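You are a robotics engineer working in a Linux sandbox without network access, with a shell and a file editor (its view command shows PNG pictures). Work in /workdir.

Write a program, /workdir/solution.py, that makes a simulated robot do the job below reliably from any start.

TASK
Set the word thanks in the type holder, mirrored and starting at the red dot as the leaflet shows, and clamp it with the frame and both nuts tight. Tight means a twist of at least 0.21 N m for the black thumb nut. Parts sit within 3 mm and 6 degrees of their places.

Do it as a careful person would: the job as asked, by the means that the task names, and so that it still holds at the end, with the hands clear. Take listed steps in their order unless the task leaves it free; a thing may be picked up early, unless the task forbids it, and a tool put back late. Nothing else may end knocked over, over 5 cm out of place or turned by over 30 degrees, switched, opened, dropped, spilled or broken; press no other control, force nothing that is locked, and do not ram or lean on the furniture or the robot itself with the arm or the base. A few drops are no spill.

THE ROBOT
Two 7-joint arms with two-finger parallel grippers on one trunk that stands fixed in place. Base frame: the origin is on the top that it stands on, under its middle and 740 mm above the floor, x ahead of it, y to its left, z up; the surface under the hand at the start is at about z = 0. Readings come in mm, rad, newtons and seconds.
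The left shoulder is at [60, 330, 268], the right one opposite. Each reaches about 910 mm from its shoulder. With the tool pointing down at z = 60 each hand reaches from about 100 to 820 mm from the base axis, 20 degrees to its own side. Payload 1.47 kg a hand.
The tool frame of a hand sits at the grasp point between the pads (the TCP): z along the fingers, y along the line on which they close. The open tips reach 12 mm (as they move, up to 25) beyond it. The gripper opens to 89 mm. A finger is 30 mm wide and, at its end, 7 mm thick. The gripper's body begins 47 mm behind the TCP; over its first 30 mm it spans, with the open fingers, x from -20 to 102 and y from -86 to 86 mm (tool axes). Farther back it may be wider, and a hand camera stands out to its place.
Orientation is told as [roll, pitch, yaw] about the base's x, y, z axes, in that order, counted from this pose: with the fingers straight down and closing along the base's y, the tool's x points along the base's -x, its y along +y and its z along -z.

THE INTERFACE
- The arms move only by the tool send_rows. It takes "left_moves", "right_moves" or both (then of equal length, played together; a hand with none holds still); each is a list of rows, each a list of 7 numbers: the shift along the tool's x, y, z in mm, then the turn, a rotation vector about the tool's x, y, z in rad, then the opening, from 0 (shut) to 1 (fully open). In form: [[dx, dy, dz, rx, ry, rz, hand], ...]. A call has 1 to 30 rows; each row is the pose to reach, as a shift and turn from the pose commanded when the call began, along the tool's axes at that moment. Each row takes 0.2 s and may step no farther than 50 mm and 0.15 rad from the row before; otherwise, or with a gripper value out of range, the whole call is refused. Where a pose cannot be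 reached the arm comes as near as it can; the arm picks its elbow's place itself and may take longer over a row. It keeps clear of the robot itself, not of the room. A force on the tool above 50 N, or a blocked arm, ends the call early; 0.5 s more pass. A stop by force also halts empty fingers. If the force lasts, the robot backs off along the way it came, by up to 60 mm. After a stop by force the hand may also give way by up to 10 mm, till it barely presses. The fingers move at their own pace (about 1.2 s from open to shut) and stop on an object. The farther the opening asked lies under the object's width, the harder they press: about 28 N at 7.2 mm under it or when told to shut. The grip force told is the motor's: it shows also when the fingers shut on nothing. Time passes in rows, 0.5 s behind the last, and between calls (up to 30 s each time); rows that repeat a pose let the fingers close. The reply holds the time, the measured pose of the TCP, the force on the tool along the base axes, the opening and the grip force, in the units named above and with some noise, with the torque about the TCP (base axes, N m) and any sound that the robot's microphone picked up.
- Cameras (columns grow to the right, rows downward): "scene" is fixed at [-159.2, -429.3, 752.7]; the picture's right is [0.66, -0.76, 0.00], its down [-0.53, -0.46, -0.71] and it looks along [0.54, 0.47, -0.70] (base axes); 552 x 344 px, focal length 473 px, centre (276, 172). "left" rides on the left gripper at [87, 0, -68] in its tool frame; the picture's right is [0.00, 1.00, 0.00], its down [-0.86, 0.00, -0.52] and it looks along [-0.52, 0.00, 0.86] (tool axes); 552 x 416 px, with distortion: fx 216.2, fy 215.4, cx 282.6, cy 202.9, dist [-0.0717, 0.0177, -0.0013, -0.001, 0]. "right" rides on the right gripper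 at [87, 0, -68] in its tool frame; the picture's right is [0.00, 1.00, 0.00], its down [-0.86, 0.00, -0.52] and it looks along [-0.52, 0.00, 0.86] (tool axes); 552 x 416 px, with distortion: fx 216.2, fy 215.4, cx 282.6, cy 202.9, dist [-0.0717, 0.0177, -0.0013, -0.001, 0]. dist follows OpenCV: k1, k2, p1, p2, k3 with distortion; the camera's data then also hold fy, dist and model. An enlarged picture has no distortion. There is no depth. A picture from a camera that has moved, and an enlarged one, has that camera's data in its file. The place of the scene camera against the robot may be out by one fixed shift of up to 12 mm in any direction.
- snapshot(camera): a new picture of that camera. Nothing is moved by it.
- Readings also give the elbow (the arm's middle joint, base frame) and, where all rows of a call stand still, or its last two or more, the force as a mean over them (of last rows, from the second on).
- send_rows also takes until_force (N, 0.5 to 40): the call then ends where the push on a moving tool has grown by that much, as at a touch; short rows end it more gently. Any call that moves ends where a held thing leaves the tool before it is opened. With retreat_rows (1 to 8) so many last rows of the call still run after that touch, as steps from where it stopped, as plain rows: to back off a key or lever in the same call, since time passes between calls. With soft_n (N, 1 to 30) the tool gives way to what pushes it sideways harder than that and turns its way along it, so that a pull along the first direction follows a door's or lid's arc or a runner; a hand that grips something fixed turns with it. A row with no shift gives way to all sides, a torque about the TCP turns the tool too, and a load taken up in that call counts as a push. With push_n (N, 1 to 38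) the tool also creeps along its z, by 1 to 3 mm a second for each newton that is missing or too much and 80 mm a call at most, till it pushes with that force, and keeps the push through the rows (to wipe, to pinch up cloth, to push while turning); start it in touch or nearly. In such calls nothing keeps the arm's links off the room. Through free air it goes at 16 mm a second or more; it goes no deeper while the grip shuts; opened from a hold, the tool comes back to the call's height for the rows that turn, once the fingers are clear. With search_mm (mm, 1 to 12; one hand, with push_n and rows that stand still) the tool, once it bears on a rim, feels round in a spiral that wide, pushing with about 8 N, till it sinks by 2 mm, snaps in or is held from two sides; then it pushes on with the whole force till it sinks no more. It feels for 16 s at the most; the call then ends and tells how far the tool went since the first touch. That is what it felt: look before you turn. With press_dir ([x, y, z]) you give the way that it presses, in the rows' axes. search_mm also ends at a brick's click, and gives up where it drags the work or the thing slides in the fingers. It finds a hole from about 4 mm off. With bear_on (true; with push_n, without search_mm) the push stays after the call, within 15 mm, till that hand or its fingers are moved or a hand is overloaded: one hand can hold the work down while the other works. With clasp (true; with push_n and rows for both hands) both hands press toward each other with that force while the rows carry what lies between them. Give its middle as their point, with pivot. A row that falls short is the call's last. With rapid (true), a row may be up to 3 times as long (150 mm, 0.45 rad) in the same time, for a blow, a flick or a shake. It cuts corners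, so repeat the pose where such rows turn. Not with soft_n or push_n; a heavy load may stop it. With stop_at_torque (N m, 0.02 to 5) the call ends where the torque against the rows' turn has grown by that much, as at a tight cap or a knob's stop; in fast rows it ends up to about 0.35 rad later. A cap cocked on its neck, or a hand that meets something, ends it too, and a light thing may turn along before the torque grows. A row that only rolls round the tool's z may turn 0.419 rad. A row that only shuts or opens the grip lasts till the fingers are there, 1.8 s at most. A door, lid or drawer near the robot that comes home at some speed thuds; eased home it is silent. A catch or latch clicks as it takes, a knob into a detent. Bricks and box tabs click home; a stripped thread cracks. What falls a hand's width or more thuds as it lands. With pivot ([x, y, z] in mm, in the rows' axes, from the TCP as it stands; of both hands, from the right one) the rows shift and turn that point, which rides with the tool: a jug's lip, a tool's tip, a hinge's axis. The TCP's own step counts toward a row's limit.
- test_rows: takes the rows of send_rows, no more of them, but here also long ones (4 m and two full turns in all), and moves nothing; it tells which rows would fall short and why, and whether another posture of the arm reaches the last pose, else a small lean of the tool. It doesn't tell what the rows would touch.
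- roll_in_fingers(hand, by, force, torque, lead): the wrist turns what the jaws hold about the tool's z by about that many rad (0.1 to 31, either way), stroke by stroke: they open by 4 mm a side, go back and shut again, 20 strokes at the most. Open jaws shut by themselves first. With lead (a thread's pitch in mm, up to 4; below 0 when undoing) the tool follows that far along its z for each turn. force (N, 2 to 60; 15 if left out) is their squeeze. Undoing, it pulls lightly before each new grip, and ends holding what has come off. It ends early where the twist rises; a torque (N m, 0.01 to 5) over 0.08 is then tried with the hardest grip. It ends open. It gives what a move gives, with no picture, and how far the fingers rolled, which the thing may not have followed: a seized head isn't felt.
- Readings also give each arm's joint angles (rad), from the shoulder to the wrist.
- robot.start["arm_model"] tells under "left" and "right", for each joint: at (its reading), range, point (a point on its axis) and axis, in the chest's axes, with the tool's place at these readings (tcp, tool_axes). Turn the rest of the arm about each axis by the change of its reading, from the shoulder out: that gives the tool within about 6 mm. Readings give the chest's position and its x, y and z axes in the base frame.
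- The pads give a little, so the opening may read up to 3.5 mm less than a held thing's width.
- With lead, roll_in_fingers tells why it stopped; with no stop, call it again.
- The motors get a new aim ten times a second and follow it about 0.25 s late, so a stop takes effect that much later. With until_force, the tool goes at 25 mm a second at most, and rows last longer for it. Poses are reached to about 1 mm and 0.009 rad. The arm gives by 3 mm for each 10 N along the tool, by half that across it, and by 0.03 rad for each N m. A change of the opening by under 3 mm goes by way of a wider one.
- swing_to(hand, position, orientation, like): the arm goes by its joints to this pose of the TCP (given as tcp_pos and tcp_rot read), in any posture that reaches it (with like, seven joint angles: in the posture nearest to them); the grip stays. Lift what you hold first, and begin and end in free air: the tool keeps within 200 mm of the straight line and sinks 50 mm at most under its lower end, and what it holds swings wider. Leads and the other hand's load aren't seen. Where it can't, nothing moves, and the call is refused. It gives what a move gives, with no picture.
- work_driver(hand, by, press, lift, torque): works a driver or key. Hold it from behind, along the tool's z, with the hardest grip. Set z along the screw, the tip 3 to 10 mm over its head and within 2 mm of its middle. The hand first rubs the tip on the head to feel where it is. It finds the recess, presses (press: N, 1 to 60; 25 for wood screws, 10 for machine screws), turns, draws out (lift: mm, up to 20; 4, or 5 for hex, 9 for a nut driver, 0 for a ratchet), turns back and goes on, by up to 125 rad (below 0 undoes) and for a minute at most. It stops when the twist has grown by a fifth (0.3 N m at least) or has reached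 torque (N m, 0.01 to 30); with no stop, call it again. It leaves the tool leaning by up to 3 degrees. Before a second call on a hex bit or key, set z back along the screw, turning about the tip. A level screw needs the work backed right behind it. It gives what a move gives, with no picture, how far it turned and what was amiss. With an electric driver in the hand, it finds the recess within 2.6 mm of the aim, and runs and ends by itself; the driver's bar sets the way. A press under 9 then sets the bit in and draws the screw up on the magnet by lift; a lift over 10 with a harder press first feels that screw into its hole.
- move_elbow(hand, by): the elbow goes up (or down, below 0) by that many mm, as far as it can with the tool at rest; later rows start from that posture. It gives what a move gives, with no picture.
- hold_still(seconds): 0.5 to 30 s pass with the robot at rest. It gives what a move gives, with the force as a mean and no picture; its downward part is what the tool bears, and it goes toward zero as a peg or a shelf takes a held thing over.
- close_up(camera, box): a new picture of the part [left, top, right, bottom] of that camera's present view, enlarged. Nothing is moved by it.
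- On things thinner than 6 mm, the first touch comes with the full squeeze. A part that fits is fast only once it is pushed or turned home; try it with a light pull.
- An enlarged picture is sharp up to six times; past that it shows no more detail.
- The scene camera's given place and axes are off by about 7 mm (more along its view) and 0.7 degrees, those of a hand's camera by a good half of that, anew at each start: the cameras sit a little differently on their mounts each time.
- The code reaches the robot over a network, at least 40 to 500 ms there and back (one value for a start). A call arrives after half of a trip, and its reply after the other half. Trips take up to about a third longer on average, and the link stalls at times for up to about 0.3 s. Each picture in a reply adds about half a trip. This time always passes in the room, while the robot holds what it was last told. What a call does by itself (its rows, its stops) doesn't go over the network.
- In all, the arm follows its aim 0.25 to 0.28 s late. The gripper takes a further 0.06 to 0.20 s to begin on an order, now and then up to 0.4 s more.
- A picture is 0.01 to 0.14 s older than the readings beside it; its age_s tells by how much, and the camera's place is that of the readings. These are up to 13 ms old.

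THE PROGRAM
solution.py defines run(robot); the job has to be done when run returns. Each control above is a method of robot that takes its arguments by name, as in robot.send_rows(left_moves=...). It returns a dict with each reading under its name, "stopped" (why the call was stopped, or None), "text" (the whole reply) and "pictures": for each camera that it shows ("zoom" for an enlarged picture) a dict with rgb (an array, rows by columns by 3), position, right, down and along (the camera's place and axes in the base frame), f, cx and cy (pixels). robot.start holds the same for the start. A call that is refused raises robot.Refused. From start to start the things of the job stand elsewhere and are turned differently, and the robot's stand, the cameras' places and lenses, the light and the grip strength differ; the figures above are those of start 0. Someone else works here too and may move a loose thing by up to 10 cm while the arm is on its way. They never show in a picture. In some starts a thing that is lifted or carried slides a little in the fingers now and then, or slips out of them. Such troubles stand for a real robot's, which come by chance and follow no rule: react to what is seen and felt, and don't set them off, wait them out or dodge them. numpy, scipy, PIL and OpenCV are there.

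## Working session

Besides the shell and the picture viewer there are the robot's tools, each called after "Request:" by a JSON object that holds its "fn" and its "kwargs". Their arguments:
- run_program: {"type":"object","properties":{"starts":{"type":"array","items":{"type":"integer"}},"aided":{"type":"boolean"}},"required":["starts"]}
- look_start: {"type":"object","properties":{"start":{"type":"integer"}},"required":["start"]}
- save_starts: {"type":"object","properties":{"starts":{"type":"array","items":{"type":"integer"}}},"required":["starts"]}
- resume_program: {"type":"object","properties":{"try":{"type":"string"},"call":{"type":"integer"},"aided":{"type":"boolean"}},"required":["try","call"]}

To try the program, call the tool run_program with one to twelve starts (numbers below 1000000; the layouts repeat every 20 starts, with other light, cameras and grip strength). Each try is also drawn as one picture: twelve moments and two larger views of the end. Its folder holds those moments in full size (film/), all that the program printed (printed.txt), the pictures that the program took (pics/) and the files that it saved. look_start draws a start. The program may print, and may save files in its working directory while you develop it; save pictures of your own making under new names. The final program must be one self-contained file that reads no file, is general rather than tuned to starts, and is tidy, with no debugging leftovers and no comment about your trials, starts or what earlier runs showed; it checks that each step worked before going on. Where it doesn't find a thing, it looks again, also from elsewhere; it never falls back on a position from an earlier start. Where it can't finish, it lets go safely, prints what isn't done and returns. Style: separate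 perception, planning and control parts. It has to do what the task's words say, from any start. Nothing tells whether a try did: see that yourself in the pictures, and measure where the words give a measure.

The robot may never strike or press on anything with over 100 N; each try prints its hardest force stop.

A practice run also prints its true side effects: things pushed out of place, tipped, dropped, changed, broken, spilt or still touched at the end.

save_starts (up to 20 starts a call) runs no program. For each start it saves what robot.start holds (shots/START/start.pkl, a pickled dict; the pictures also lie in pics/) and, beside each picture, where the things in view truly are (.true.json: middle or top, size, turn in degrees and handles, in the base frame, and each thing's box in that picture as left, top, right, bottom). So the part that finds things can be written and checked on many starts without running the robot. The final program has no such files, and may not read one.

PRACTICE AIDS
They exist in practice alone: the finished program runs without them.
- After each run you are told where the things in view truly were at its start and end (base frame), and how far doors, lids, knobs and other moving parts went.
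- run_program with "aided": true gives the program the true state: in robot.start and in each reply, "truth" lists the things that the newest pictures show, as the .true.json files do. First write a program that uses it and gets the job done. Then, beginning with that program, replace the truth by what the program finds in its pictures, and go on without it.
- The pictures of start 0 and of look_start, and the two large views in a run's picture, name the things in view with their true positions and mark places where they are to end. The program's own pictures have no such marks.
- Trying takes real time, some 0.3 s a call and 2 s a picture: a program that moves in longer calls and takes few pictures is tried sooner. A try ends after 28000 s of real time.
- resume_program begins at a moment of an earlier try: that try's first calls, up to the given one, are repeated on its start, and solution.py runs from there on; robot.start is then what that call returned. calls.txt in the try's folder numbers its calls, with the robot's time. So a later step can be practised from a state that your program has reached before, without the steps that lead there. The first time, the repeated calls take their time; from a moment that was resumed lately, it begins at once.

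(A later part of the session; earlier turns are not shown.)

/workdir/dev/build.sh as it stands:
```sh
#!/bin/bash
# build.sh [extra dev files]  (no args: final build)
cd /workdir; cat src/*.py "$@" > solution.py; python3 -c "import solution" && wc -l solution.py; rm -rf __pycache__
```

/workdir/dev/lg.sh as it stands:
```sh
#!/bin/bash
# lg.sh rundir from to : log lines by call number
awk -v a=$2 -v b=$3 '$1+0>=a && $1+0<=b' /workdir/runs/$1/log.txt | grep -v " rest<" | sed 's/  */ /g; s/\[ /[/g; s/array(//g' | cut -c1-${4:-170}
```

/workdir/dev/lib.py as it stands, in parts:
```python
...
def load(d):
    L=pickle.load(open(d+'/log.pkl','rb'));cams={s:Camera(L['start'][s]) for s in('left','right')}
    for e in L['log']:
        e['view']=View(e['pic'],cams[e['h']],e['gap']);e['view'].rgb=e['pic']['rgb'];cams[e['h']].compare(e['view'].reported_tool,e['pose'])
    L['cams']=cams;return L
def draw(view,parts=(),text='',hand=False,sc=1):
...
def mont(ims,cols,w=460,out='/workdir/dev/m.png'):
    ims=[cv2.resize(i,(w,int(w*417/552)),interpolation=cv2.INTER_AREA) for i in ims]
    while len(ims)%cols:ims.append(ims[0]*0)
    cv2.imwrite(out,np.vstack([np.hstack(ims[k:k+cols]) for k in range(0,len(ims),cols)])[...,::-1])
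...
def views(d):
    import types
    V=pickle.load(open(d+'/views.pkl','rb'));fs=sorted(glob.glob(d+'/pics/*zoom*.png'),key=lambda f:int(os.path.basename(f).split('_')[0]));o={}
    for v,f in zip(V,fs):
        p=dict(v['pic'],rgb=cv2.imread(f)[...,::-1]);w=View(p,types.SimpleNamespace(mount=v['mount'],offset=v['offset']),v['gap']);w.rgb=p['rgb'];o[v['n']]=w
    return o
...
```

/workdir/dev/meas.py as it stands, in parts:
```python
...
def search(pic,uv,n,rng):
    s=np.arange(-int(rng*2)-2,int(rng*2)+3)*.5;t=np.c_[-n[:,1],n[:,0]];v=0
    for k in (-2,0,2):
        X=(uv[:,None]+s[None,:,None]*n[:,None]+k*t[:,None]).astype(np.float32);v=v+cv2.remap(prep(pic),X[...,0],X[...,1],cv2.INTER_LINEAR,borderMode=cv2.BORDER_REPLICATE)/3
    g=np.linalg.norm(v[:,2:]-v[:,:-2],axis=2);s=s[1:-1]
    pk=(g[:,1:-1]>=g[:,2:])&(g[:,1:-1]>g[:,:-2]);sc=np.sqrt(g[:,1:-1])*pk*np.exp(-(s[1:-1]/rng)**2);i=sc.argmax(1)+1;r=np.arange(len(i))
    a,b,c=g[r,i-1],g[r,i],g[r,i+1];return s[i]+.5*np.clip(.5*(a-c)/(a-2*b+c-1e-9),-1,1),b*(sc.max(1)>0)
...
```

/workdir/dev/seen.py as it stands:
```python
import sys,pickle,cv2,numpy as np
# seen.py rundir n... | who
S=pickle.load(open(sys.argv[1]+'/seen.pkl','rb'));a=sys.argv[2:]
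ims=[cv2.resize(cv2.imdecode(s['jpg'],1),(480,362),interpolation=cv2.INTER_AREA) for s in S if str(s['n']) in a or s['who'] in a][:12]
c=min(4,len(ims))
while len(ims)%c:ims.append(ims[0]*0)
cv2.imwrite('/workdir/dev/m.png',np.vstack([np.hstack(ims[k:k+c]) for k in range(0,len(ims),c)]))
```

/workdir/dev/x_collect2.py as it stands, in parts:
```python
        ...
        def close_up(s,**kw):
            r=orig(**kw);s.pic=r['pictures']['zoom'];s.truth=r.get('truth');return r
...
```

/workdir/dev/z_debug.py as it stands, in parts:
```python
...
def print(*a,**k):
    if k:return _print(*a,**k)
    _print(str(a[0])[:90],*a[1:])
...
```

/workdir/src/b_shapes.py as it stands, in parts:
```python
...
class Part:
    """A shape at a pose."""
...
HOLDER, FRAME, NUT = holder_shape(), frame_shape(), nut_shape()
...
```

```bash
cd /workdir; dev/lg.sh 039_start114 284 310 170 | grep -v -E "swing|travel"; dev/lg.sh 039_start114 555 600 170 | grep -E "SEE|PLAN|SETB"; cd dev; python3 seen.py ../runs/039_start114 294 569
```

```text
284 473 feel<seat_letter r [205.3 -83.4 73.1] F [0.6 -0.1 -1.4] Tz 0.01 gap 22.3 27.8 
285 474 feel<seat_letter r [207.4 -86.3 74.3] F [-0.2 -0.4 -1.3] Tz -0.01 gap 22.3 28.0 
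287 478 feel<seat_letter r [206.7 -85.8 63.3] F [-0.3 -1.2 4.3] Tz -0.04 gap 22.3 27.3 
289 480 feel<seat_letter r [207.4 -86.8 63.6] F [-0.8 1.6 -1.3] Tz 0.01 gap 22.3 28.0 
290 481 move<seat_letter r [207.3 -86.8 63.5] F [0.3 0.4 -1.3] Tz 0.03 gap 22.3 27.9 
291 482 set_gap<release r [207.3 -86.9 63.4] F [-0.6 0.9 -0.2] Tz -0.02 gap 34.4 0.0 
292 484 move<release r [198.9 -75.6 131.7] F [0.4 -0.4 -0.2] Tz -0.01 gap 34.4 0.0 
294 SEE look_in_seat letter N 0.67 [-15.8 -2.9 12. 0. -0. -3.1] tilt 0.0 cpu 0.0
294 SETBACK the letter N does not sit in its place
296 489 set_gap<survey r [290.1 -160. 300. ] F [-1.1 -0.2 0.4] Tz -0.02 gap 88.3 0.0 
298 495 set_gap<survey l [289.6 159.7 299.8] F [0.3 0.1 -0.7] Tz 0.0 gap 88.9 0.1 
303 SEE measure holder 0.88 [-0.1 0.5 -0.4 4. -2.7 -0. ] tilt 4.8 cpu 0.3
304 SEE measure holder 0.77 [-0.2 0.2 -0.4 4. -2.7 0.1] tilt 4.9 cpu 0.2
305 SEE look_in_seat letter N 0.00 [-13.6 -3.1 12.2 0. 0. 0. ] tilt 0.0 cpu 0.0
306 SEE look_in_seat letter N 0.96 [-12.8 -0.8 12. -0. -0. 0.3] tilt 0.0 cpu 0.0
307 SEE inspect frame 0.84 [455.2 -109.7 18. -0. 0. 90.1] tilt 0.0 cpu 0.4
308 SEE find_small_things letter S 0.28 [358. 644.2 -0.3 -0. 0. -1.9] tilt 0.0 cpu 0.8
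309 SEE find_small_things letter K 0.94 [424.3 146.2 7.9 0. 0. -93.6] tilt 0.0 cpu 0.3
310 SEE find_small_things letter S 0.18 [437.1 536.2 7.9 -67.7 70.3 67.7] tilt 90.0 cpu 0.5
556 SEE sees nut 0.87 moved [0.5 -0.5 1.3]
569 SEE measure_load nut 0.21 [-11.6 -0.9 22.1 -51.3 -13.7 142.2] tilt 39.7 cpu 0.3
569 SETBACK the nut does not sit in the fingers as it should
577 SEE measure_load nut 0.35 [-13.8 -1.4 22.7 -55.9 -15. 140.8] tilt 43.3 cpu 0.4
583 SEE inspect nut 0.89 [440.6 -249. 8. -0. 0. -59.4] tilt 0.0 cpu 0.2
593 SEE measure holder 0.76 [-0.5 2.8 -0. 0.1 0.1 0.2] tilt 0.1 cpu 0.4
594 SEE measure holder 0.74 [-1. 1.6 0.1 -0. 0. 0.1] tilt 0.0 cpu 0.4
595 SEE look_in_seat nut 0.08 [-98.1 -1.4 29.1 -0. 0. 27.4] tilt 0.0 cpu 0.0
595 SEE look_in_seat nut 0.08 [-99.1 -0.1 32.1 0. 0. -3.7] tilt 0.0 cpu 0.0
595 SEE look_in_seat nut 0.07 [-99.5 1.5 35. 0. -0. 0.2] tilt 0.0 cpu 0.1
596 SEE look_in_seat nut 0.01 [-99.4 -2.8 29.2 0. -0. -15.1] tilt 0.0 cpu 0.0
596 SEE look_in_seat nut 0.02 [-97.7 2.7 31.8 -0. -0. 8.4] tilt 0.0 cpu 0.0
596 SEE look_in_seat nut 0.02 [-96.4 2.8 34.8 0. 0. 6.2] tilt 0.0 cpu 0.0
597 SEE find_small_things nut 0.10 [350.9 657. 13.4 83.9 38.5 38.5] tilt 90.0 cpu 0.2
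598 SEE find_small_things nut 0.08 [412.5 582.4 16. -1.9 -129.7 106.7] tilt 100.3 cpu 0.2
599 SEE find_small_things nut 0.09 [322.9 583.7 13.5 -9.5 -122.7 122.6] tilt 90.0 cpu 0.2
600 SEE find_small_things nut 0.12 [319.7 582.4 15.7 -4.6 -130.9 110. ] tilt 99.5 cpu 0.2
```

View /workdir/dev/m.png

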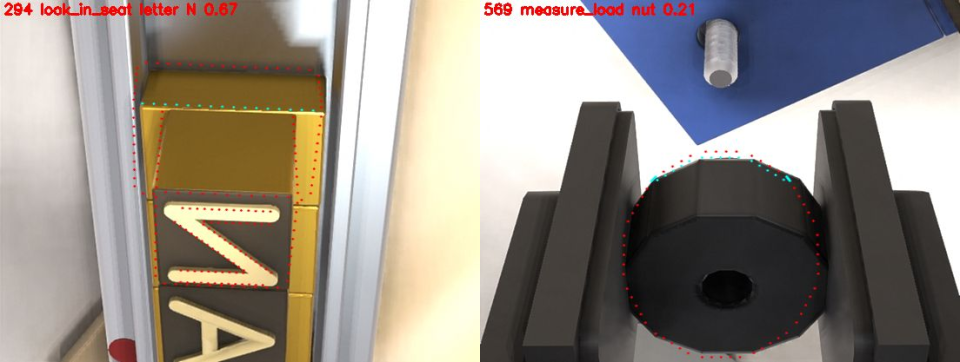

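```bash
cd /workdir; grep -B3 -A1 "screw.*torque" runs/039_start115/log.txt | cut -c1-260; grep -B3 -A1 "screw.*torque" runs/039_start118/log.txt | cut -c1-260 | head -24; grep -il "twist\|torque" runs/0[12]*/printed.txt | head; cat runs/039_start115/printed.txt; ls runs/039_start115
```

```text
469 856 set_gap<stroke r [280.3 -61.7  67.7] F [ 0.2 -0.4 -0.7] Tz -0.01 gap 35.0 0.0  
470 860 move<stroke r [280.3 -61.8  68. ] F [ 0.5 -0.5  0.2] Tz 0.01 gap 35.0 0.0  
471 862 set_gap<stroke r [280.5 -61.6  68. ] F [ 0.6  0.7 -0.1] Tz 0.01 gap 26.8 10.6  
472 863 screw<stroke r [280.5 -61.7  67.9] F [ 0.  -1.   0.9] Tz -0.11 gap 27.0 10.2  stopped in row 2 (right hand): the torque grew by the amount asked
473 864 set_gap<stroke r [280.5 -61.7  67.9] F [ 0.  -0.1 -0.7] Tz -0.01 gap 34.8 0.1  
--
477 875 set_gap<stroke r [280.4 -62.   67.9] F [-0.5 -0.4  0.2] Tz 0.01 gap 35.2 0.0  
478 877 move<stroke r [280.4 -61.9  67.9] F [-0.1  0.4 -0.4] Tz 0.01 gap 35.2 0.0  
479 879 set_gap<stroke r [280.5 -61.9  67.9] F [ 0.  -0.5 -0.5] Tz 0.01 gap 28.2 12.3  
480 880 screw<stroke r [280.4 -61.6  68.1] F [-0.4  0.2 -0.2] Tz -0.05 gap 27.2 11.1  stopped in row 4 (right hand): the torque grew by the amount asked
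481 882 set_gap<stroke r [280.4 -61.6  68.1] F [-1.   0.9 -0.8] Tz 0.0 gap 35.0 0.1  
482 883 move<stroke r [280.4 -61.5  68. ] F [-0.2  0.1 -0.2] Tz 0.01 gap 35.0 0.1  
483 884 set_gap<stroke r [280.3 -61.6  68.1] F [-0.5 -0.5  0.2] Tz 0.0 gap 28.1 20.9  
484 891 screw<stroke r [280.3 -61.7  68. ] F [-0.7  0.7  0. ] Tz -0.01 gap 27.6 20.9  stopped in row 20 (right hand): the torque grew by the amount asked
485 892 set_gap<stroke r [280.4 -61.7  68. ] F [-0.1  0.8 -1.2] Tz 0.02 gap 34.4 0.0  
--
655 1270 set_gap<stroke l [281.4 137.5  68.3] F [-0.8  0.  -0.1] Tz 0.01 gap 34.6 0.0  
656 1273 move<stroke l [281.1 137.9  68.6] F [-0.2  0.1 -0.7] Tz 0.02 gap 34.6 0.1  
657 1275 set_gap<stroke l [281.  137.9  68.3] F [ 0.  -0.1 -0.1] Tz 0.0 gap 27.3 9.7  
658 1276 screw<stroke l [280.8 137.8  68.3] F [-1.4 -0.6 -0.6] Tz -0.13 gap 27.3 10.3  stopped in row 2 (left hand): the torque grew by the amount asked
659 1277 set_gap<stroke l [280.8 137.8  68.3] F [-0.6  0.  -0.3] Tz -0.01 gap 34.8 0.1  
--
663 1289 set_gap<stroke l [281.4 138.2  68.2] F [-0.4  0.2 -0.2] Tz 0.01 gap 35.2 0.2  
664 1290 move<stroke l [281.6 138.   68.9] F [ 0.3  0.6 -0.8] Tz 0.0 gap 35.2 0.2  
665 1292 set_gap<stroke l [281.2 138.   68.6] F [0.  0.5 1.1] Tz -0.02 gap 27.8 12.1  
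666 1293 screw<stroke l [281.5 138.2  68.5] F [0.4 0.3 0.4] Tz -0.03 gap 27.3 11.7  stopped in row 5 (left hand): the torque grew by the amount asked
667 1295 set_gap<stroke l [281.5 138.2  68.5] F [-0.3 -0.7  0.1] Tz 0.02 gap 34.7 0.0  
--
671 1306 set_gap<stroke l [281.5 138.2  68.2] F [-0.4 -0.5 -0.5] Tz 0.0 gap 34.7 0.1  
672 1308 move<stroke l [280.9 137.7  68.2] F [0.4 0.4 0.4] Tz 0.01 gap 34.7 0.0  
673 1309 set_gap<stroke l [281.  137.6  68.3] F [ 0.  -0.3  0. ] Tz 0.0 gap 28.2 12.5  
674 1311 screw<stroke l [280.9 137.7  68.3] F [ 0.8 -0.2  0. ] Tz 0.02 gap 27.1 11.4  stopped in row 4 (left hand): the torque grew by the amount asked
675 1313 set_gap<stroke l [280.9 137.7  68.3] F [-0.3  0.6 -1.8] Tz 0.03 gap 35.0 0.0  
676 1314 move<stroke l [281.  137.9  68.1] F [-0.6 -0.2  0. ] Tz 0.0 gap 35.0 0.0  
677 1315 set_gap<stroke l [281.1 137.8  68.1] F [-1.2 -0.3  0.8] Tz 0.01 gap 27.8 20.9  
678 1322 screw<stroke l [281.4 138.1  68.4] F [0.4 0.3 0.2] Tz 0.03 gap 27.1 21.2  stopped in row 20 (left hand): the torque grew by the amount asked
679 1323 set_gap<stroke l [281.4 138.1  68.3] F [ 0.3  0.6 -0.3] Tz 0.01 gap 35.4 0.1  
567 1102 set_gap<stroke l [224.5  77.   67.5] F [ 0.8 -0.1  0.3] Tz 0.03 gap 34.3 0.1  
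568 1106 move<stroke l [225.2  77.7  67.8] F [-0.7 -0.7 -0.3] Tz 0.01 gap 34.3 0.0  
569 1108 set_gap<stroke l [225.4  77.7  67.8] F [-0.7  0.4 -0.1] Tz 0.0 gap 27.3 16.6  
570 1111 screw<stroke l [225.   77.3  67.7] F [0.5 0.  0.7] Tz -0.1 gap 27.3 15.9  stopped in row 9 (left hand): the torque grew by the amount asked
571 1112 set_gap<stroke l [225.1  77.3  67.6] F [ 0.4 -0.7 -0.2] Tz -0.03 gap 34.2 0.0  
572 1115 move<stroke l [225.1  78.1  68.5] F [ 0.1 -0.3  0.2] Tz 0.02 gap 34.2 0.0  
573 1116 set_gap<stroke l [225.   77.9  68.4] F [-0.6  0.3  0. ] Tz -0.02 gap 27.2 27.9  
574 1124 screw<stroke l [224.8  77.7  68.3] F [-0.5  0.8 -0.1] Tz 0.04 gap 27.2 28.0  stopped in row 22 (left hand): the torque grew by the amount asked
575 1125 set_gap<stroke l [224.9  77.8  68.3] F [ 0.1 -0.6  0. ] Tz 0.0 gap 35.5 0.0  
--
678 1377 set_gap<stroke l [ 214.1 -121.4   66.2] F [1.1 0.1 0.1] Tz 0.01 gap 34.4 0.0  
679 1381 move<stroke l [ 215.1 -120.9   67.8] F [ 0.1 -0.2 -1.1] Tz 0.02 gap 34.4 0.1  
680 1383 set_gap<stroke l [ 215.2 -120.8   67.8] F [ 0.   1.4 -0.2] Tz 0.01 gap 27.3 16.1  
681 1386 screw<stroke l [ 214.8 -122.    67.6] F [0.9 1.2 0.2] Tz -0.08 gap 27.0 16.7  stopped in row 9 (left hand): the torque grew by the amount asked
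682 1387 set_gap<stroke l [ 214.8 -122.    67.5] F [-0.2 -0.4  0.1] Tz 0.01 gap 34.4 0.1  
683 1390 move<stroke l [ 215.  -121.1   68.1] F [ 0.   1.4 -0.2] Tz 0.01 gap 34.4 0.1  
684 1391 set_gap<stroke l [ 214.7 -121.1   68.2] F [-0.6  1.4  1. ] Tz 0.04 gap 27.5 28.5  
685 1399 screw<stroke l [ 214.7 -121.4   68.2] F [ 0.1 -0.1  0.4] Tz -0.04 gap 27.5 28.4  stopped in row 21 (left hand): the torque grew by the amount asked
686 1400 set_gap<stroke l [ 214.7 -121.5   68.2] F [ 0.   0.6 -0.3] Tz -0.02 gap 35.1 0.0  
runs/014_start0/printed.txt
runs/015_start0/printed.txt
runs/017_start0/printed.txt
Setback: the letter A has slipped out of the fingers.
The word is set and clamped.
calls.txt
film
film.png
log.txt
pics
printed.txt
seen.pkl
solution.py
states.pkl
views.pkl
```

```bash
cd /workdir; for r in 014 015 016 017; do echo == $r; tail -25 runs/${r}_start0/printed.txt | cut -c1-200; done
```

```text
== 014
down 497 [325.4, -97.4, 78.2] [-0.038, 0.006, 1.855] F [0.1, 0.2, 0.9] T [-0.02, 0.03, 0.02] gap 27.3 28.2 right joints allow a turn about the tool's z of: [1.745, -5.061] | stopped in row 8 (right ha
hold 499 [325.4, -97.4, 78.2] [-0.038, 0.006, 1.855] F [0.1, -0.9, 0.2] T [-0.02, 0.02, 0.01] gap 27.3 27.9  [([326.0, -97.0, 57.0], {'yaw': -59.0, 'tilt': 2, 'foot_top_z': [50.0, 65.0]})]
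roll 562 [324.1, -96.5, 74.8] [-0.019, -0.033, 0.443] F [-0.5, 0.3, -0.2] T [-0.01, 0.02, 0.01] gap 41.3 0.1 fingers rolled: 17.104 | strokes: 6 [([325.0, -97.0, 47.0], {'yaw': 41.0, 'tilt': 0, 'foot_
[{'name': 'black thumb nut', 'centre': [325.0, -97.0, 47.0], 'size': [28.0, 28.0, 14.0], 'yaw': 41.0, 'tilt': 0, 'foot_top_z': [40.0, 54.0]}]
roll 625 [324.8, -96.4, 71.8] [-0.016, -0.024, 0.426] F [-0.5, -0.3, 0.8] T [-0.06, 0.03, 0.02] gap 41.3 0.1 fingers rolled: 15.708 | strokes: 6 [([325.0, -97.0, 45.0], {'yaw': -140.0, 'tilt': 0, 'foo
[{'name': 'black thumb nut', 'centre': [325.0, -97.0, 45.0], 'size': [28.0, 28.0, 14.0], 'yaw': -140.0, 'tilt': 0, 'foot_top_z': [38.0, 52.0]}]
roll 662 [324.7, -97.4, 70.4] [-0.023, 0.005, 1.464] F [-0.6, 0.0, -0.2] T [0.0, 0.0, -0.01] gap 41.3 0.2 fingers rolled: 5.411 | strokes: 4 | stopped: the twist at the wrist rose to the torque asked 
[{'name': 'black thumb nut', 'centre': [325.0, -97.0, 44.0], 'size': [28.0, 28.0, 14.0], 'yaw': -141.0, 'tilt': 0, 'foot_top_z': [37.0, 51.0]}]
== 015
off 496 [324.1, -99.7, 80.8] [-0.04, 0.006, 1.853] F [0.3, 0.1, 0.4] T 0.02 gap 27.3  [([322.0, 3.0, 30.0], -88.0), ([325.0, -100.0, 60.0], -59.0)]
search 502 [324.6, -96.9, 71.0] [-0.028, 0.009, 1.855] F [0.8, 1.0, 1.0] T -0.03 gap 27.3 the right tool went since the first touch: [-0.3, 2.6, -7.9] | stopped in row 10 (right hand): it sank and bea
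{'stopped': 'stopped in row 10 (right hand): it sank and bears again, or is held from two sides; the commanded pose is now the measured one', 'clock': 501.8, "right joints allow a turn about the tool'
roll 564 [324.6, -96.0, 68.4] [-0.011, -0.021, 0.445] F [0.2, -0.2, 0.5] T 0.02 gap 40.9 fingers rolled: 17.104 | strokes: 6 [([322.0, 3.0, 30.0], -88.0), ([325.0, -97.0, 47.0], 41.0)]
roll 627 [324.7, -96.6, 66.6] [-0.005, -0.014, 0.431] F [-0.3, 0.3, -0.7] T -0.01 gap 40.9 fingers rolled: 15.708 | strokes: 6 [([322.0, 3.0, 30.0], -88.0), ([325.0, -97.0, 45.0], -140.0)]
roll 663 [325.7, -97.2, 66.1] [-0.005, 0.012, 2.468] F [0.3, -0.8, -0.2] T -0.01 gap 40.9 fingers rolled: 4.957 | strokes: 4 | stopped: the twist at the wrist rose to the torque asked for [([322.0, 3.
{'stopped': 'the twist at the wrist rose to the torque asked for', 'clock': 662.9, 'fingers rolled': 4.957, 'strokes': 4}
roll 0.30 675 [325.5, -97.0, 66.0] [-0.004, 0.014, 2.412] F [-0.3, -0.5, -0.8] T 0.01 gap 40.9 fingers rolled: 0.017 | strokes: 2 | stopped: the twist at the wrist rose to the torque asked for [([322.
roll 0.40 684 [325.2, -97.0, 65.9] [-0.016, 0.003, 1.419] F [0.5, 0.4, 0.4] T -0.02 gap 40.9 fingers rolled: 0.995 | strokes: 1 [([322.0, 3.0, 30.0], -88.0), ([325.0, -97.0, 44.0], -85.0)]
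roll 0.50 698 [324.6, -97.0, 65.4] [-0.014, 0.003, 1.206] F [-0.5, -0.8, 0.9] T -0.01 gap 41.7 fingers rolled: 0.995 | strokes: 1 [([322.0, 3.0, 30.0], -88.0), ([325.0, -97.0, 44.0], -86.0)]
roll 0.65 713 [324.3, -96.4, 65.6] [-0.009, 0.011, 1.278] F [0.2, -0.3, 0.6] T -0.03 gap 41.6 fingers rolled: 0.995 | strokes: 2 [([322.0, 3.0, 30.0], -88.0), ([325.0, -97.0, 44.0], -86.0)]
== 016
hold [-0.01, -0.05, -0.01] [0.7, 0.1, 0.4]
hold [-0.08, 0.02, -0.03] [0.1, 0.6, -0.3]
hold [0.04, 0.05, 0.05] [0.6, 1.0, -0.3]
2.463 0.15 0.05 26.9 27.7 [-88.0, -84.0] 
2.456 0.26 0.06 27.3 27.9 [-88.0, -84.0] 
2.449 0.17 0.09 27.3 27.9 [-88.0, -84.0] 
2.433 0.23 0.07 27.3 28.1 [-88.0, -84.0] 
2.428 0.28 0.1 27.3 28.5 [-88.0, -84.0] 
2.414 0.33 0.09 27.3 27.4 [-88.0, -85.0] 
2.407 0.25 0.16 27.3 28.5 [-88.0, -85.0] 
2.4 0.3 0.14 27.3 28.2 [-89.0, -85.0] 
2.361 0.38 0.18 27.5 27.9 [-89.0, -86.0] 
2.318 0.25 0.12 27.5 27.9 [-89.0, -86.0] 
2.274 0.35 0.15 27.5 27.7 [-89.0, -86.0] 
2.236 0.32 0.03 28.0 28.0 [-89.0, -87.0] 
2.199 0.29 0.12 28.0 27.6 [-89.0, -87.0] 
2.157 0.17 0.06 28.0 27.8 [-89.0, -87.0] 
2.114 0.21 0.04 28.0 27.9 [-89.0, -87.0] 
2.075 0.17 0.09 28.0 28.0 [-89.0, -87.0] 
2.033 0.15 0.01 27.5 27.6 [-89.0, -87.0] 
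1.996 0.09 0.04 27.5 28.0 [-89.0, -87.0] 
1.949 0.04 -0.19 26.9 27.4 [-89.0, -87.0] 
1.916 0.17 0.06 26.9 28.4 [-89.0, -87.0] 
1.875 0.26 0.01 26.9 27.7 [-89.0, -87.0] 
1.836 0.38 0.2 26.9 27.9 [-89.0, -88.0] 
== 017
0.25 0.01 0.012 -0.11 27.3 [-88.0, -84.0] stopped in row 4 (right hand): the torque grew by the amount asked; the commanded pose is  [-0.1, 0.02, -0.04]
0.3 0.01 0.040 -0.08 27.1 [-88.0, -84.0] stopped in row 6 (right hand): the torque grew by the amount asked; the commanded pose is  [-0.1, 0.06, 0.11]
0.35 0.01 0.058 0.04 27.2 [-88.0, -84.0] stopped in row 8 (right hand): the torque grew by the amount asked; the commanded pose is  [0.07, 0.03, 0.01]
0.4 0.01 0.100 0.04 27.0 [-88.0, -85.0] stopped in row 13 (right hand): the torque grew by the amount asked; the commanded pose is [0.08, 0.14, 0.11]
0.4 0.03 0.082 -0.09 27.1 [-88.0, -86.0] stopped in row 4 (right hand): the torque grew by the amount asked; the commanded pose is  [-0.04, 0.12, 0.01]
0.5 0.03 0.168 0.36 27.5 [-89.0, -86.0]  [0.12, 0.11, 0.1]
0.6 0.06 0.169 0.34 27.5 [-89.0, -87.0]  [0.11, 0.01, 0.1]
[-0.03, -0.02, 0.04, 0.0, 0.01, 0.0, -0.03, -0.02, 0.01, -0.02, 0.03, 0.01]
```

```bash
cd /workdir; python3 - <<'E'
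import glob,re
out=[]
for f in sorted(glob.glob('runs/03[2-9]*/log.txt')+glob.glob('runs/025*/log.txt')):
    L=open(f).read().split('\n')
    for a,l in zip(L,L[1:]):
        if 'screw<' in l:
            g=re.search(r'Tz (\S+) gap (\S+) (\S+)',l);g0=re.search(r'Tz (\S+) gap (\S+) (\S+)',a)
            if g and g0 and float(g.group(3))>19:
                r=re.search(r'row (\d+)',l);out.append((int(r.group(1)) if r else 99,g0.group(2),g.group(2),g0.group(1),g.group(1),g.group(3),f.split('/')[1],l.split()[0]))
for o in sorted(out):print(*o)
E
```

```text
3 27.1 27.1 0.0 -0.01 25.8 034_start99 1102
3 27.7 27.7 0.03 -0.1 23.4 025_start46 459
9 27.2 27.2 -0.01 -0.13 27.7 034_start87 613
19 26.9 26.9 0.02 -0.08 27.6 033_start82 792
19 27.1 27.1 -0.01 -0.03 27.5 036_start88 526
19 27.3 27.3 -0.01 -0.11 27.6 039_start117 412
19 27.3 27.3 0.03 -0.06 27.8 025_start50 441
19 27.4 27.4 0.0 -0.07 25.9 032_start66 976
19 27.8 27.3 0.01 -0.11 27.9 039_start107 598
20 26.6 27.2 0.02 0.05 27.8 032_start72 918
20 27.1 27.1 0.02 -0.07 28.2 025_start56 379
20 27.4 27.4 0.03 -0.16 27.8 025_start50 537
20 27.5 27.2 0.03 -0.04 28.1 036_start96 671
20 27.5 27.2 0.06 -0.08 28.1 025_start52 537
20 27.5 27.4 0.01 -0.03 27.9 025_start43 414
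20 27.8 27.1 0.01 0.03 21.2 039_start115 678
20 28.1 27.6 0.0 -0.01 20.9 039_start115 484
21 26.8 27.2 0.02 -0.1 27.6 039_start107 711
21 27.1 27.1 0.01 -0.11 28.0 034_start87 481
21 27.1 27.1 0.03 -0.02 27.8 039_start105 573
21 27.1 27.1 0.03 -0.12 26.3 034_start99 722
21 27.2 27.2 -0.01 -0.3 27.8 039_start113 589
21 27.3 27.3 0.0 -0.12 28.0 025_start47 417
21 27.3 27.3 0.01 -0.12 22.9 036_start62 654
21 27.3 27.3 0.01 0.02 27.8 025_start52 638
21 27.4 27.0 -0.02 -0.01 27.9 039_start106 576
21 27.4 27.1 0.02 -0.06 22.9 025_start59 674
21 27.4 27.3 -0.01 -0.22 27.5 039_start113 485
21 27.5 27.5 0.04 -0.04 28.4 039_start118 685
21 27.6 27.1 -0.04 -0.18 27.8 039_start105 457
21 27.6 27.1 0.08 -0.06 23.4 025_start46 563
21 27.7 27.2 0.03 0.08 23.2 025_start59 1012
21 27.7 27.3 0.0 -0.12 27.4 025_start55 491
21 28.1 27.1 0.03 -0.05 25.7 032_start45 749
21 28.2 27.1 0.02 -0.14 26.2 032_start45 501
22 26.8 26.8 0.02 -0.08 27.9 032_start72 1052
22 27.0 27.0 -0.01 -0.1 28.2 039_start119 754
22 27.0 27.0 -0.02 -0.03 28.0 036_start90 524
22 27.1 27.1 -0.03 -0.08 28.1 036_start96 468
22 27.2 27.2 -0.02 -0.07 28.1 039_start106 710
22 27.2 27.2 -0.02 0.04 28.0 039_start118 574
22 27.2 27.2 -0.03 -0.06 27.8 039_start114 751
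22 27.3 27.3 -0.03 -0.17 27.9 039_start117 510
22 27.5 27.0 -0.01 0.01 26.0 032_start64 1147
22 27.6 27.2 0.05 -0.09 26.1 032_start64 854
22 27.7 27.0 -0.04 -0.17 26.7 039_start112 512
22 27.7 27.2 -0.02 -0.18 28.0 033_start82 664
22 27.7 27.3 0.03 -0.1 22.1 025_start54 558
22 27.9 27.0 0.08 -0.08 27.8 039_start119 1124
22 28.0 26.9 0.01 -0.14 23.0 036_start62 455
23 27.0 27.0 0.0 -0.11 28.3 033_start85 669
23 27.1 27.1 -0.02 -0.13 28.3 036_start90 680
23 27.2 27.2 -0.01 -0.12 27.8 025_start56 724
23 27.2 27.2 0.0 -0.15 27.5 025_start43 531
23 27.3 27.3 -0.03 -0.09 26.0 032_start66 1110
23 27.3 27.3 0.05 0.04 27.5 025_start55 611
23 27.6 27.1 0.06 -0.01 22.9 036_start81 843
23 27.6 27.6 -0.02 -0.06 27.5 036_start89 733
23 27.6 27.6 0.05 0.1 23.1 036_start81 688
24 27.5 27.0 0.0 -0.04 27.6 036_start89 548
24 27.6 27.0 -0.02 0.04 27.7 039_start114 541
24 27.6 27.2 -0.04 -0.22 27.7 033_start85 546
25 27.5 27.1 -0.05 0.0 26.4 039_start112 632
25 27.8 27.1 -0.03 -0.04 28.0 025_start47 540
99 26.6 27.6 -0.04 0.22 23.1 036_start81 680
99 27.1 27.5 -0.02 0.25 23.9 025_start46 555
99 27.2 27.2 0.0 0.39 26.0 034_start99 1094
99 27.2 27.8 0.02 0.23 25.8 032_start45 741
99 27.3 27.5 -0.05 0.29 21.5 025_start54 550
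99 27.4 27.9 0.02 0.21 23.2 025_start46 435
99 27.5 28.0 -0.01 0.22 20.9 039_start115 662
99 27.6 27.6 -0.03 0.27 22.9 036_start81 835
99 27.6 27.6 -0.05 0.3 24.0 025_start46 451
99 27.7 28.0 0.01 0.18 20.9 039_start115 476
99 27.8 27.8 -0.05 0.29 28.0 039_start119 1112
99 28.0 27.3 0.01 0.1 28.1 034_start87 605
99 28.0 28.0 0.0 0.12 20.2 039_start115 670
99 28.1 27.7 0.01 0.3 23.5 025_start46 443
99 28.3 26.9 0.01 0.35 26.4 034_start99 1086
```

```bash
cd /workdir; cat > solution.py <<'E'
import numpy as np
def run(robot):
    def yaw():
        t=robot.close_up(camera='left',box=[150,100,400,300])['truth']
        return [(x['name'][:5],x['yaw']) for x in t if 'nut' in x['name'] or 'holder' in x['name']]
    def go(deg,g,n=1,**k):
        return robot.send_rows(left_moves=[[0,0,0,0,0,np.radians(deg)*(i+1)/n,g] for i in range(n)],**k)
    print(yaw());go(0,0)
    for k in range(16):
        r=go(2.3,0,2);h=robot.hold_still(seconds=0.5)
        print(k,r['left_wrist_torque'][2],h['left_wrist_torque'][2],r['left_finger_gap'],round(np.degrees(r['left_tcp_rot'][2]),1),yaw())
    go(0,.42);print(yaw())
    for tq in (.25,.3,.35):
        r=robot.roll_in_fingers(hand='left',by=1,force=28,torque=tq,lead=1);print(tq,r['stopped'],r.get('fingers rolled'),yaw())
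E
```

```text
(no output)
```

Request:
{"fn": "resume_program", "kwargs": {"try": "039_start115", "call": 657, "aided": true}}

```text
start 115: the program ran to its end; ended at 1352 s after 58 calls; force stops 0; side effects: none; picture: runs/040_start115/film.png
truly, at the start (base frame, mm): type holder middle [280.0, 40.0, 30.0], turned -90.0 degrees; letter t type middle [341.0, 167.0, 25.0], turned 50.0 degrees; letter h type middle [320.0, -125.0, 25.0], turned 30.0 degrees; letter a type middle [218.0, 233.0, 25.0], turned 28.0 degrees; letter n type middle [324.0, -335.0, 17.0], turned -125.0 degrees; letter k type middle [377.0, 290.0, 25.0], turned -63.0 degrees; letter s type middle [195.0, 306.0, 25.0], turned 92.0 degrees; blue clamp frame middle [405.0, 40.0, 21.0], turned -90.0 degrees; black thumb nut middle [378.0, -165.0, 15.0], turned 163.0 degrees; black thumb nut middle [373.0, -270.0, 11.0], turned 50.0 degrees; leaflet middle [584.0, 78.0, 133.0], turned -89.0 degrees; type project board middle [320.0, 40.0, 9.0], turned -90.0 degrees
truly, at the end (base frame, mm): type holder middle [281.0, 38.0, 30.0], turned -90.0 degrees; letter t type middle [280.0, -15.0, 37.0], turned -90.0 degrees; letter h type middle [280.0, 6.0, 37.0], turned 90.0 degrees; letter a type middle [280.0, 29.0, 37.0], turned -90.0 degrees; letter n type middle [281.0, 51.0, 37.0], turned -91.0 degrees; letter k type middle [281.0, 72.0, 37.0], turned -91.0 degrees; letter s type middle [281.0, 90.0, 37.0], turned -91.0 degrees; blue clamp frame middle [281.0, 38.0, 34.0], turned -91.0 degrees; black thumb nut middle [280.0, -62.0, 44.0], turned 176.0 degrees; black thumb nut middle [281.0, 138.0, 44.0], turned -126.0 degrees; type project board middle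 [320.0, 39.0, 9.0], turned -90.0 degrees; leaflet middle [584.0, 78.0, 133.0], turned -89.0 degrees
[('type ', -90.0), ('black', 176.0), ('black', -105.0)]
0 0.12 0.01 27.2 -122.1 [('type ', -90.0), ('black', 176.0), ('black', -107.0)]
1 0.15 0.06 27.2 -124.4 [('type ', -90.0), ('black', 176.0), ('black', -109.0)]
2 0.18 0.04 27.2 -126.6 [('type ', -90.0), ('black', 176.0), ('black', -111.0)]
3 0.11 0.07 27.2 -129.1 [('type ', -90.0), ('black', 176.0), ('black', -114.0)]
4 0.22 0.09 27.2 -131.5 [('type ', -90.0), ('black', 176.0), ('black', -116.0)]
5 0.24 0.1 27.2 -133.7 [('type ', -90.0), ('black', 176.0), ('black', -118.0)]
6 0.12 0.08 27.2 -136.2 [('type ', -90.0), ('black', 176.0), ('black', -119.0)]
7 0.28 0.08 27.2 -138.2 [('type ', -90.0), ('black', 176.0), ('black', -121.0)]
8 0.26 0.15 27.2 -140.4 [('type ', -90.0), ('black', 176.0), ('black', -122.0)]
9 0.27 0.14 27.4 -142.6 [('type ', -90.0), ('black', 176.0), ('black', -123.0)]
10 0.16 0.17 27.4 -145.1 [('type ', -90.0), ('black', 176.0), ('black', -124.0)]
11 0.22 0.12 27.4 -147.4 [('type ', -90.0), ('black', 176.0), ('black', -124.0)]
12 0.19 0.06 28.0 -149.7 [('type ', -90.0), ('black', 176.0), ('black', -124.0)]
13 0.19 0.06 28.0 -152.1 [('type ', -90.0), ('black', 176.0), ('black', -124.0)]
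14 0.15 0.09 28.0 -154.5 [('type ', -90.0), ('black', 176.0), ('black', -124.0)]
15 0.1 0.02 28.0 -156.5 [('type ', -90.0), ('black', 176.0), ('black', -124.0)]
[('type ', -90.0), ('black', 176.0), ('black', -124.0)]
0.25 None 0.995 [('type ', -90.0), ('black', 176.0), ('black', -125.0)]
0.3 the twist at the wrist rose to the torque asked for 0.297 [('type ', -90.0), ('black', 176.0), ('black', -125.0)]
0.35 None 0.995 [('type ', -90.0), ('black', 176.0), ('black', -126.0)]
```

```bash
cd /workdir; dev/build.sh; dev/lg.sh 039_start118 225 420 175 | grep -E "PLAN|SEE inspect|SEE measure_load|SETB|drag"; echo; dev/lg.sh 039_start107 140 250 175 | grep -E "PLAN|SEE inspect|SEE measure_load|SETB|drag"; echo;  dev/lg.sh 039_start119 410 620 175 | grep -E "PLAN|SEE inspect|SEE measure_load|SETB|drag"
```

```text
2144 solution.py
233 SEE measure_load letter N 0.97 [8.5 0. 40.3 -0. -0.1 -0. ] tilt 0.1 cpu 0.5
246 PLAN letter K [288.2 283.5 24.6] right cost 0.92 w 22.0 weak 0.00 tooltilt 0 None cpu 0.4
249 SEE inspect letter K 0.97 [288. 282.9 7.7 0. 0. 82.9] tilt 0.0 cpu 0.3
264 SEE measure_load letter K 0.96 [9.7 0.1 39.9 -0.2 -0.1 180. ] tilt 0.1 cpu 0.7
279 PLAN letter S [237.1 -303.2 31.4] left cost 1.74 w 16.5 weak 0.36 tooltilt 20 ([360.3, 191.9, 8. ]), 0) cpu 3.5
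287 SEE inspect letter S 0.10 [227.1 -306.5 8. 0. 0. 90.2] tilt 0.0 cpu 2.3
287 PLAN letter S [97.5 234. 8.1] left cost 4.69 w 0 weak 0.00 tooltilt 45 ([106. , 199.7, 8.1]), 90) cpu 3.2
293 SEE inspect letter S 0.92 [113.2 239.7 8.2 117.8 18.3 -117.8] tilt 90.0 cpu 0.7
294 516 set_gap<drag l [130.9 181.5 86.8] F [-0.4 0. 0.2] Tz 0.01 gap 0.0 22.5 
295 518 move<drag l [105.3 223.4 45.5] F [0.8 0.2 0.6] Tz 0.01 gap 0.0 23.2 
296 521 feel<drag l [104.9 223.8 37.4] F [1.7 -0.5 0.8] Tz -0.03 gap 0.0 23.0 stopped in row 11 (left hand): touch
297 524 press<drag l [97.7 184.5 37.2] F [0.4 1.5 4.4] Tz 0.0 gap 0.0 21.8 
298 526 move<drag l [122.1 142.8 87.2] F [-0.5 0.6 -0.2] Tz 0.02 gap 0.0 22.5 
300 SEE inspect letter S 0.91 [107.4 201. 8.2 118.4 17.2 -118.4] tilt 90.0 cpu 0.5
300 PLAN letter S [91.1 196.2 8.2] left cost 2.89 w 35.2 weak 0.59 tooltilt 37 ([211.7, -242.8, 16.2]), 90) cpu 7.9
306 SEE inspect letter S 0.89 [107.2 201. 8.2 118.7 16.7 -118.7] tilt 90.0 cpu 0.4
323 SEE measure_load letter S 0.83 [8.1 -17. 23.1 47.3 95.8 -95.8] tilt 90.0 cpu 0.5
330 SEE inspect letter S 0.88 [213.7 -242.1 16.4 -46.6 81. 46.6] tilt 90.0 cpu 0.5
330 PLAN letter S [222.3 -227.4 16.4] right cost 2.38 w 22.0 weak 0.75 tooltilt 38 ([160.3, 171.9, 8. ]), 0) cpu 1.4
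350 SEE inspect letter S 0.13 [205.3 -226.8 8.1 -0. -0. -13.8] tilt 0.0 cpu 2.1
366 SEE inspect frame 0.88 [354.9 -10. 18. -0. -0. 89.8] tilt 0.0 cpu 0.3
369 PLAN letter S [176.4 -267. 16.3] left cost 2.77 w 22.0 weak 0.74 tooltilt 45 ([320.3, 251.9, 8. ]), 0) cpu 1.5
377 SEE inspect letter S 0.90 [171.3 -283.5 16.3 -55.4 77.1 55.4] tilt 90.0 cpu 0.5
398 SEE measure_load letter S 0.85 [6.9 0. 41.9 0. 41.6 -0. ] tilt 41.6 cpu 0.6
405 SEE inspect letter S 0.92 [320.3 251. 7.8 0. -0. 90.1] tilt 0.0 cpu 0.2
405 PLAN letter S [320.3 251. 24.8] left cost 0.90 w 22.0 weak 0.00 tooltilt 0 None cpu 0.6
414 SEE inspect letter S 0.96 [320.2 252.7 7.8 -0. -0. 89.1] tilt 0.0 cpu 0.2

142 SETBACK the letter A has slipped out of the fingers
143 SETBACK the right hand's move ended early (stopped (right hand): the held thing left the tool; the commanded pose is now the measured one)
155 SEE inspect frame 0.75 [452.2 -32.7 17.9 0. -0. 89.5] tilt 0.0 cpu 3.1
162 PLAN letter A [271.7 -30.7 22.4] right cost 2.87 w 22.5 weak 0.30 tooltilt 3 ([418.3, -194.5, 26.2]), 102) cpu 10.4
168 SEE inspect letter A 0.90 [287.4 -34.4 26.5 71.2 -89.4 -70.6] tilt 103.3 cpu 0.8
183 SEE measure_load letter A 0.83 [15.7 -0. 9.8 79.6 79.6 62. ] tilt 104.2 cpu 0.4
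190 SEE inspect letter A 0.92 [418.4 -195. 26.6 103. -11.3 -9. ] tilt 103.4 cpu 0.8
190 PLAN letter A [414.8 -211.2 22.6] right cost 2.61 w 22.5 weak 0.57 tooltilt 43 ([453.9, -291.2, 8. ]), 0) cpu 1.6
198 SEE inspect letter A 0.92 [418.6 -193.7 26.3 102.2 -11.2 -8.9] tilt 102.6 cpu 0.8
198 PLAN letter A [415. -209.9 22.6] right cost 2.42 w 22.5 weak 0.58 tooltilt 43 ([453.9, -291.2, 8. ]), 0) cpu 1.3
202 SEE inspect letter A 0.92 [418.6 -193.8 26.3 102.1 -11.2 -8.9] tilt 102.6 cpu 0.8
216 SEE measure_load letter A 0.96 [-13.9 0. 30.8 -46.4 -46.4 81. ] tilt 59.6 cpu 0.4
223 SEE inspect letter A 0.96 [453.7 -290.8 8.1 -0. -0. 0.1] tilt 0.0 cpu 0.3
223 PLAN letter A [453.7 -290.8 25.1] left cost 1.43 w 22.0 weak 0.30 tooltilt 12 None cpu 0.4
240 SEE inspect letter A 0.96 [453.7 -290.5 8. -0. 0. 0. ] tilt 0.0 cpu 0.4

415 SEE measure_load letter K 0.96 [8.7 0. 41.6 -0.2 -0.1 180. ] tilt 0.1 cpu 0.7
428 PLAN letter S [170.7 350.7 25.1] left cost 4.45 w 0 weak 0.00 tooltilt 45 ([209.9, 358.5, 8.1]), 0) cpu 2.8
433 SEE inspect letter S 0.96 [172. 349.1 8.1 -0. -0. -170.6] tilt 0.0 cpu 0.2
434 789 set_gap<drag l [224.2 318.9 113.3] F [0.6 0.3 0.4] Tz 0.01 gap 0.2 20.6 
435 791 move<drag l [181.9 342.5 71.9] F [0.1 -1. 0.4] Tz -0.02 gap 0.2 20.1 
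436 794 feel<drag l [183.8 343.1 62.8] F [0.8 0.1 0.9] Tz 0.03 gap 0.2 20.4 stopped in row 11 (left hand): touch
437 797 press<drag l [221.4 352.1 61.2] F [0.1 0.5 0. ] Tz 0.01 gap 0.2 20.3 
438 799 move<drag l [264.6 328.5 110.5] F [0.2 0.2 0. ] Tz -0.05 gap 0.2 20.0 
440 SEE inspect letter S 0.85 [180.3 350.4 16.5 -7.4 89.8 7.4] tilt 90.0 cpu 0.4
440 PLAN letter S [197. 353.2 16.5] left cost 2.99 w 32.0 weak 0.43 tooltilt 22 ([229.2, -4.7, 16.3]), 90) cpu 5.8
449 SEE inspect letter S 0.90 [179.6 350.1 16.4 -7.6 89.8 7.6] tilt 90.0 cpu 0.4
463 SEE measure_load letter S 0.94 [2.9 -0.2 22.6 -0. -67. -0. ] tilt 67.0 cpu 0.7
470 SEE inspect letter S 0.93 [228.7 -5. 16.3 22.9 87.9 -22.9] tilt 90.0 cpu 0.4
470 PLAN letter S [243.5 -13.3 16.3] right cost 2.49 w 22.0 weak 0.75 tooltilt 37 ([364.3, -112.8, 8. ]), 0) cpu 1.4
490 SEE inspect letter S 0.92 [227.6 -4. 16.2 23.1 87.8 -23.1] tilt 90.0 cpu 0.6
505 SEE measure_load letter S 0.93 [-13.6 0. 39.4 -0. -52.6 0. ] tilt 52.6 cpu 0.4
512 SEE inspect letter S 0.97 [365. -112.4 7.8 -0. 0. 120.2] tilt 0.0 cpu 0.3
512 PLAN letter S [365. -112.4 24.8] right cost 0.84 w 22.0 weak 0.00 tooltilt 0 None cpu 0.6
516 SEE inspect letter S 0.96 [365. -111.9 7.8 0. -0. 119.8] tilt 0.0 cpu 0.3
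533 SEE measure_load letter S 0.96 [10.4 -0. 39.9 0. -0.7 -0. ] tilt 0.7 cpu 0.6
546 PLAN frame [354.3 91.8 20.5] left cost 1.02 w 44.0 weak 0.30 tooltilt 0 None cpu 0.2
554 SEE inspect frame 0.79 [354.9 89.8 18. -0. 0. 90.3] tilt 0.0 cpu 0.4
563 SETBACK the frame has slipped out of the fingers
579 SEE inspect frame 0.97 [277.2 74.8 40.8 13.2 -6.6 148.6] tilt 11.0 cpu 0.4
581 PLAN frame [277.5 74.5 43.2] left cost 0.91 w 44.0 weak 0.00 tooltilt 11 None cpu 0.2
590 SEE inspect frame 0.96 [276.1 74.5 40.4 13.7 -6.3 148.5] tilt 11.2 cpu 0.5
606 SEE measure_load frame 0.79 [0.2 -0.1 24.5 0. 0.1 -0.2] tilt 0.1 cpu 2.2
615 PLAN nut [265.1 -103.4 14.8] right cost 1.10 w 27.1 weak 0.00 tooltilt 0 None cpu 5.1
```

```bash
cd /workdir; for s in 80 84; do grep -E "frame" runs/036_start$s/log.txt | grep -E "SEE inspect|PLAN|SETB|TRUTH" | cut -c1-190 | head -16; echo; done; cd dev; cat > t_fr.py <<'E'
from lib import *
ims=[]
for r in ('036_start80','036_start84'):
    V=views('../runs/'+r);S=[s for s in pickle.load(open('../runs/%s/seen.pkl'%r,'rb')) if s['name']=='frame' and s['who']=='inspect']
    n0=[int(l.split()[0]) for l in open('../runs/%s/log.txt'%r) if 'inject frame' in l][0]
    for s in [s for s in S if s['n']>n0][:3]:ims.append(draw(V[s['n']],[Part(FRAME,s['pose'])],'%d %.2f'%(s['n'],s['q'])))
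mont(ims,3)
E
python3 t_fr.py
```

```text
29   SEE inspect frame 0.91 [444.3   8.5  18.    0.    0.   91.5] tilt 0.0 cpu 0.3 ('err', array([-2.7,  0.5, -0.5]))
245 PLAN frame [444.3   8.5  20.5] left cost 0.80 w 44.0 weak 0.30 tooltilt 0 None cpu 0.2
249   SEE inspect frame 0.86 [447.3   7.9  18.    0.   -0.   91.4] tilt 0.0 cpu 0.4 ('err', array([ 0.3, -0.1, -0.5]))
260 SETBACK inject frame [ 3.2 22.4 70.4]
261 TRUTH blue clamp frame [350.   1.  26.] yaw -88.0 tilt 46
263 SETBACK the frame has slipped out of the fingers
277   SEE inspect frame 0.06 [326.1   7.   34.7  -9.6   3.2  90.8] tilt 9.1 cpu 2.7
278   SEE inspect frame 0.15 [325.3   2.1  42.1  18.4  -0.   88.6] tilt 16.6 cpu 2.7
279   SEE inspect frame 0.08 [326.    5.9  36.1 -12.6   3.6  90.6] tilt 11.7 cpu 2.7
280   SEE inspect frame 0.16 [326.4  -1.4   6.1 -23.4   6.6  89.4] tilt 21.9 cpu 2.8
281   SEE inspect frame -0.02 [342.8  47.7  70.6 -54.9 -58.   77.4] tilt 72.7 cpu 2.7
282   SEE inspect frame -0.07 [340.2  58.4  16.3 -53.2 -46.   74.4] tilt 64.7 cpu 2.4
283   SEE inspect frame 0.07 [350.1 -52.2  36.1  37.7  45.6  81. ] tilt 53.8 cpu 2.4
284   SEE inspect frame 0.00 [341.1 -43.9  21.6 -49.  -59.5  75.9] tilt 70.5 cpu 2.5
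297   SEE inspect frame 0.10 [332.6   4.1  20.9   1.1  -0.5  87. ] tilt 1.1 cpu 2.9
298   SEE inspect frame 0.11 [334.   -3.3  17.6 -32.8 -12.4  83. ] tilt 32.0 cpu 3.5

29   SEE inspect frame 0.94 [459.9 -14.   18.    0.   -0.   90.5] tilt 0.0 cpu 0.2 ('err', array([ 0.9, -0. , -0.5]))
218   SEE inspect frame 0.94 [459.8 -13.6  18.   -0.   -0.   90.2] tilt 0.0 cpu 0.3 ('err', array([ 0.8,  0.4, -0.5]))
288 PLAN frame [459.8 -13.6  20.5] right cost 0.77 w 44.0 weak 0.30 tooltilt 0 None cpu 0.2
292   SEE inspect frame 0.90 [459.  -14.2  18.   -0.    0.   90.4] tilt 0.0 cpu 0.4 ('err', array([-0. , -0.2, -0.5]))
302 SETBACK inject frame [  2.1 -22.8  70. ]
303 TRUTH blue clamp frame [400. -17.  41.] yaw -86.0 tilt 66
305 SETBACK the frame has slipped out of the fingers
319   SEE inspect frame -0.04 [404.5 -73.3  15.5   7.3   9.6  93. ] tilt 10.8 cpu 3.8
320   SEE inspect frame -0.00 [391.1 -67.5  31.8   2.2  -1.7  95.6] tilt 2.5 cpu 3.3
321   SEE inspect frame -0.05 [410.4 -66.4   1.5  -1.4  -4.2  95.1] tilt 4.0 cpu 3.7
322   SEE inspect frame 0.02 [405.  -76.7  10.2   4.4   5.6  93.8] tilt 6.3 cpu 3.4
335   SEE inspect frame -0.03 [389.1 -27.8  20.   -0.5  -9.4  91.2] tilt 8.4 cpu 3.6
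336   SEE inspect frame -0.06 [377.3 -10.5  48.9  -6.5  21.9  89.1] tilt 20.6 cpu 3.9
337   SEE inspect frame -0.05 [380.4 -47.7  47.9 -16.2   3.6  88.6] tilt 15.0 cpu 3.9
338   SEE inspect frame -0.06 [380.6 -18.7  39.   -9.9   5.2  92.4] tilt 10.0 cpu 3.3
351   SEE inspect frame -0.04 [380.4 -24.5  13.    3.6  -3.1  93.4] tilt 4.2 cpu 3.8
bash: 12975 Killed                     python3 t_fr.py
```

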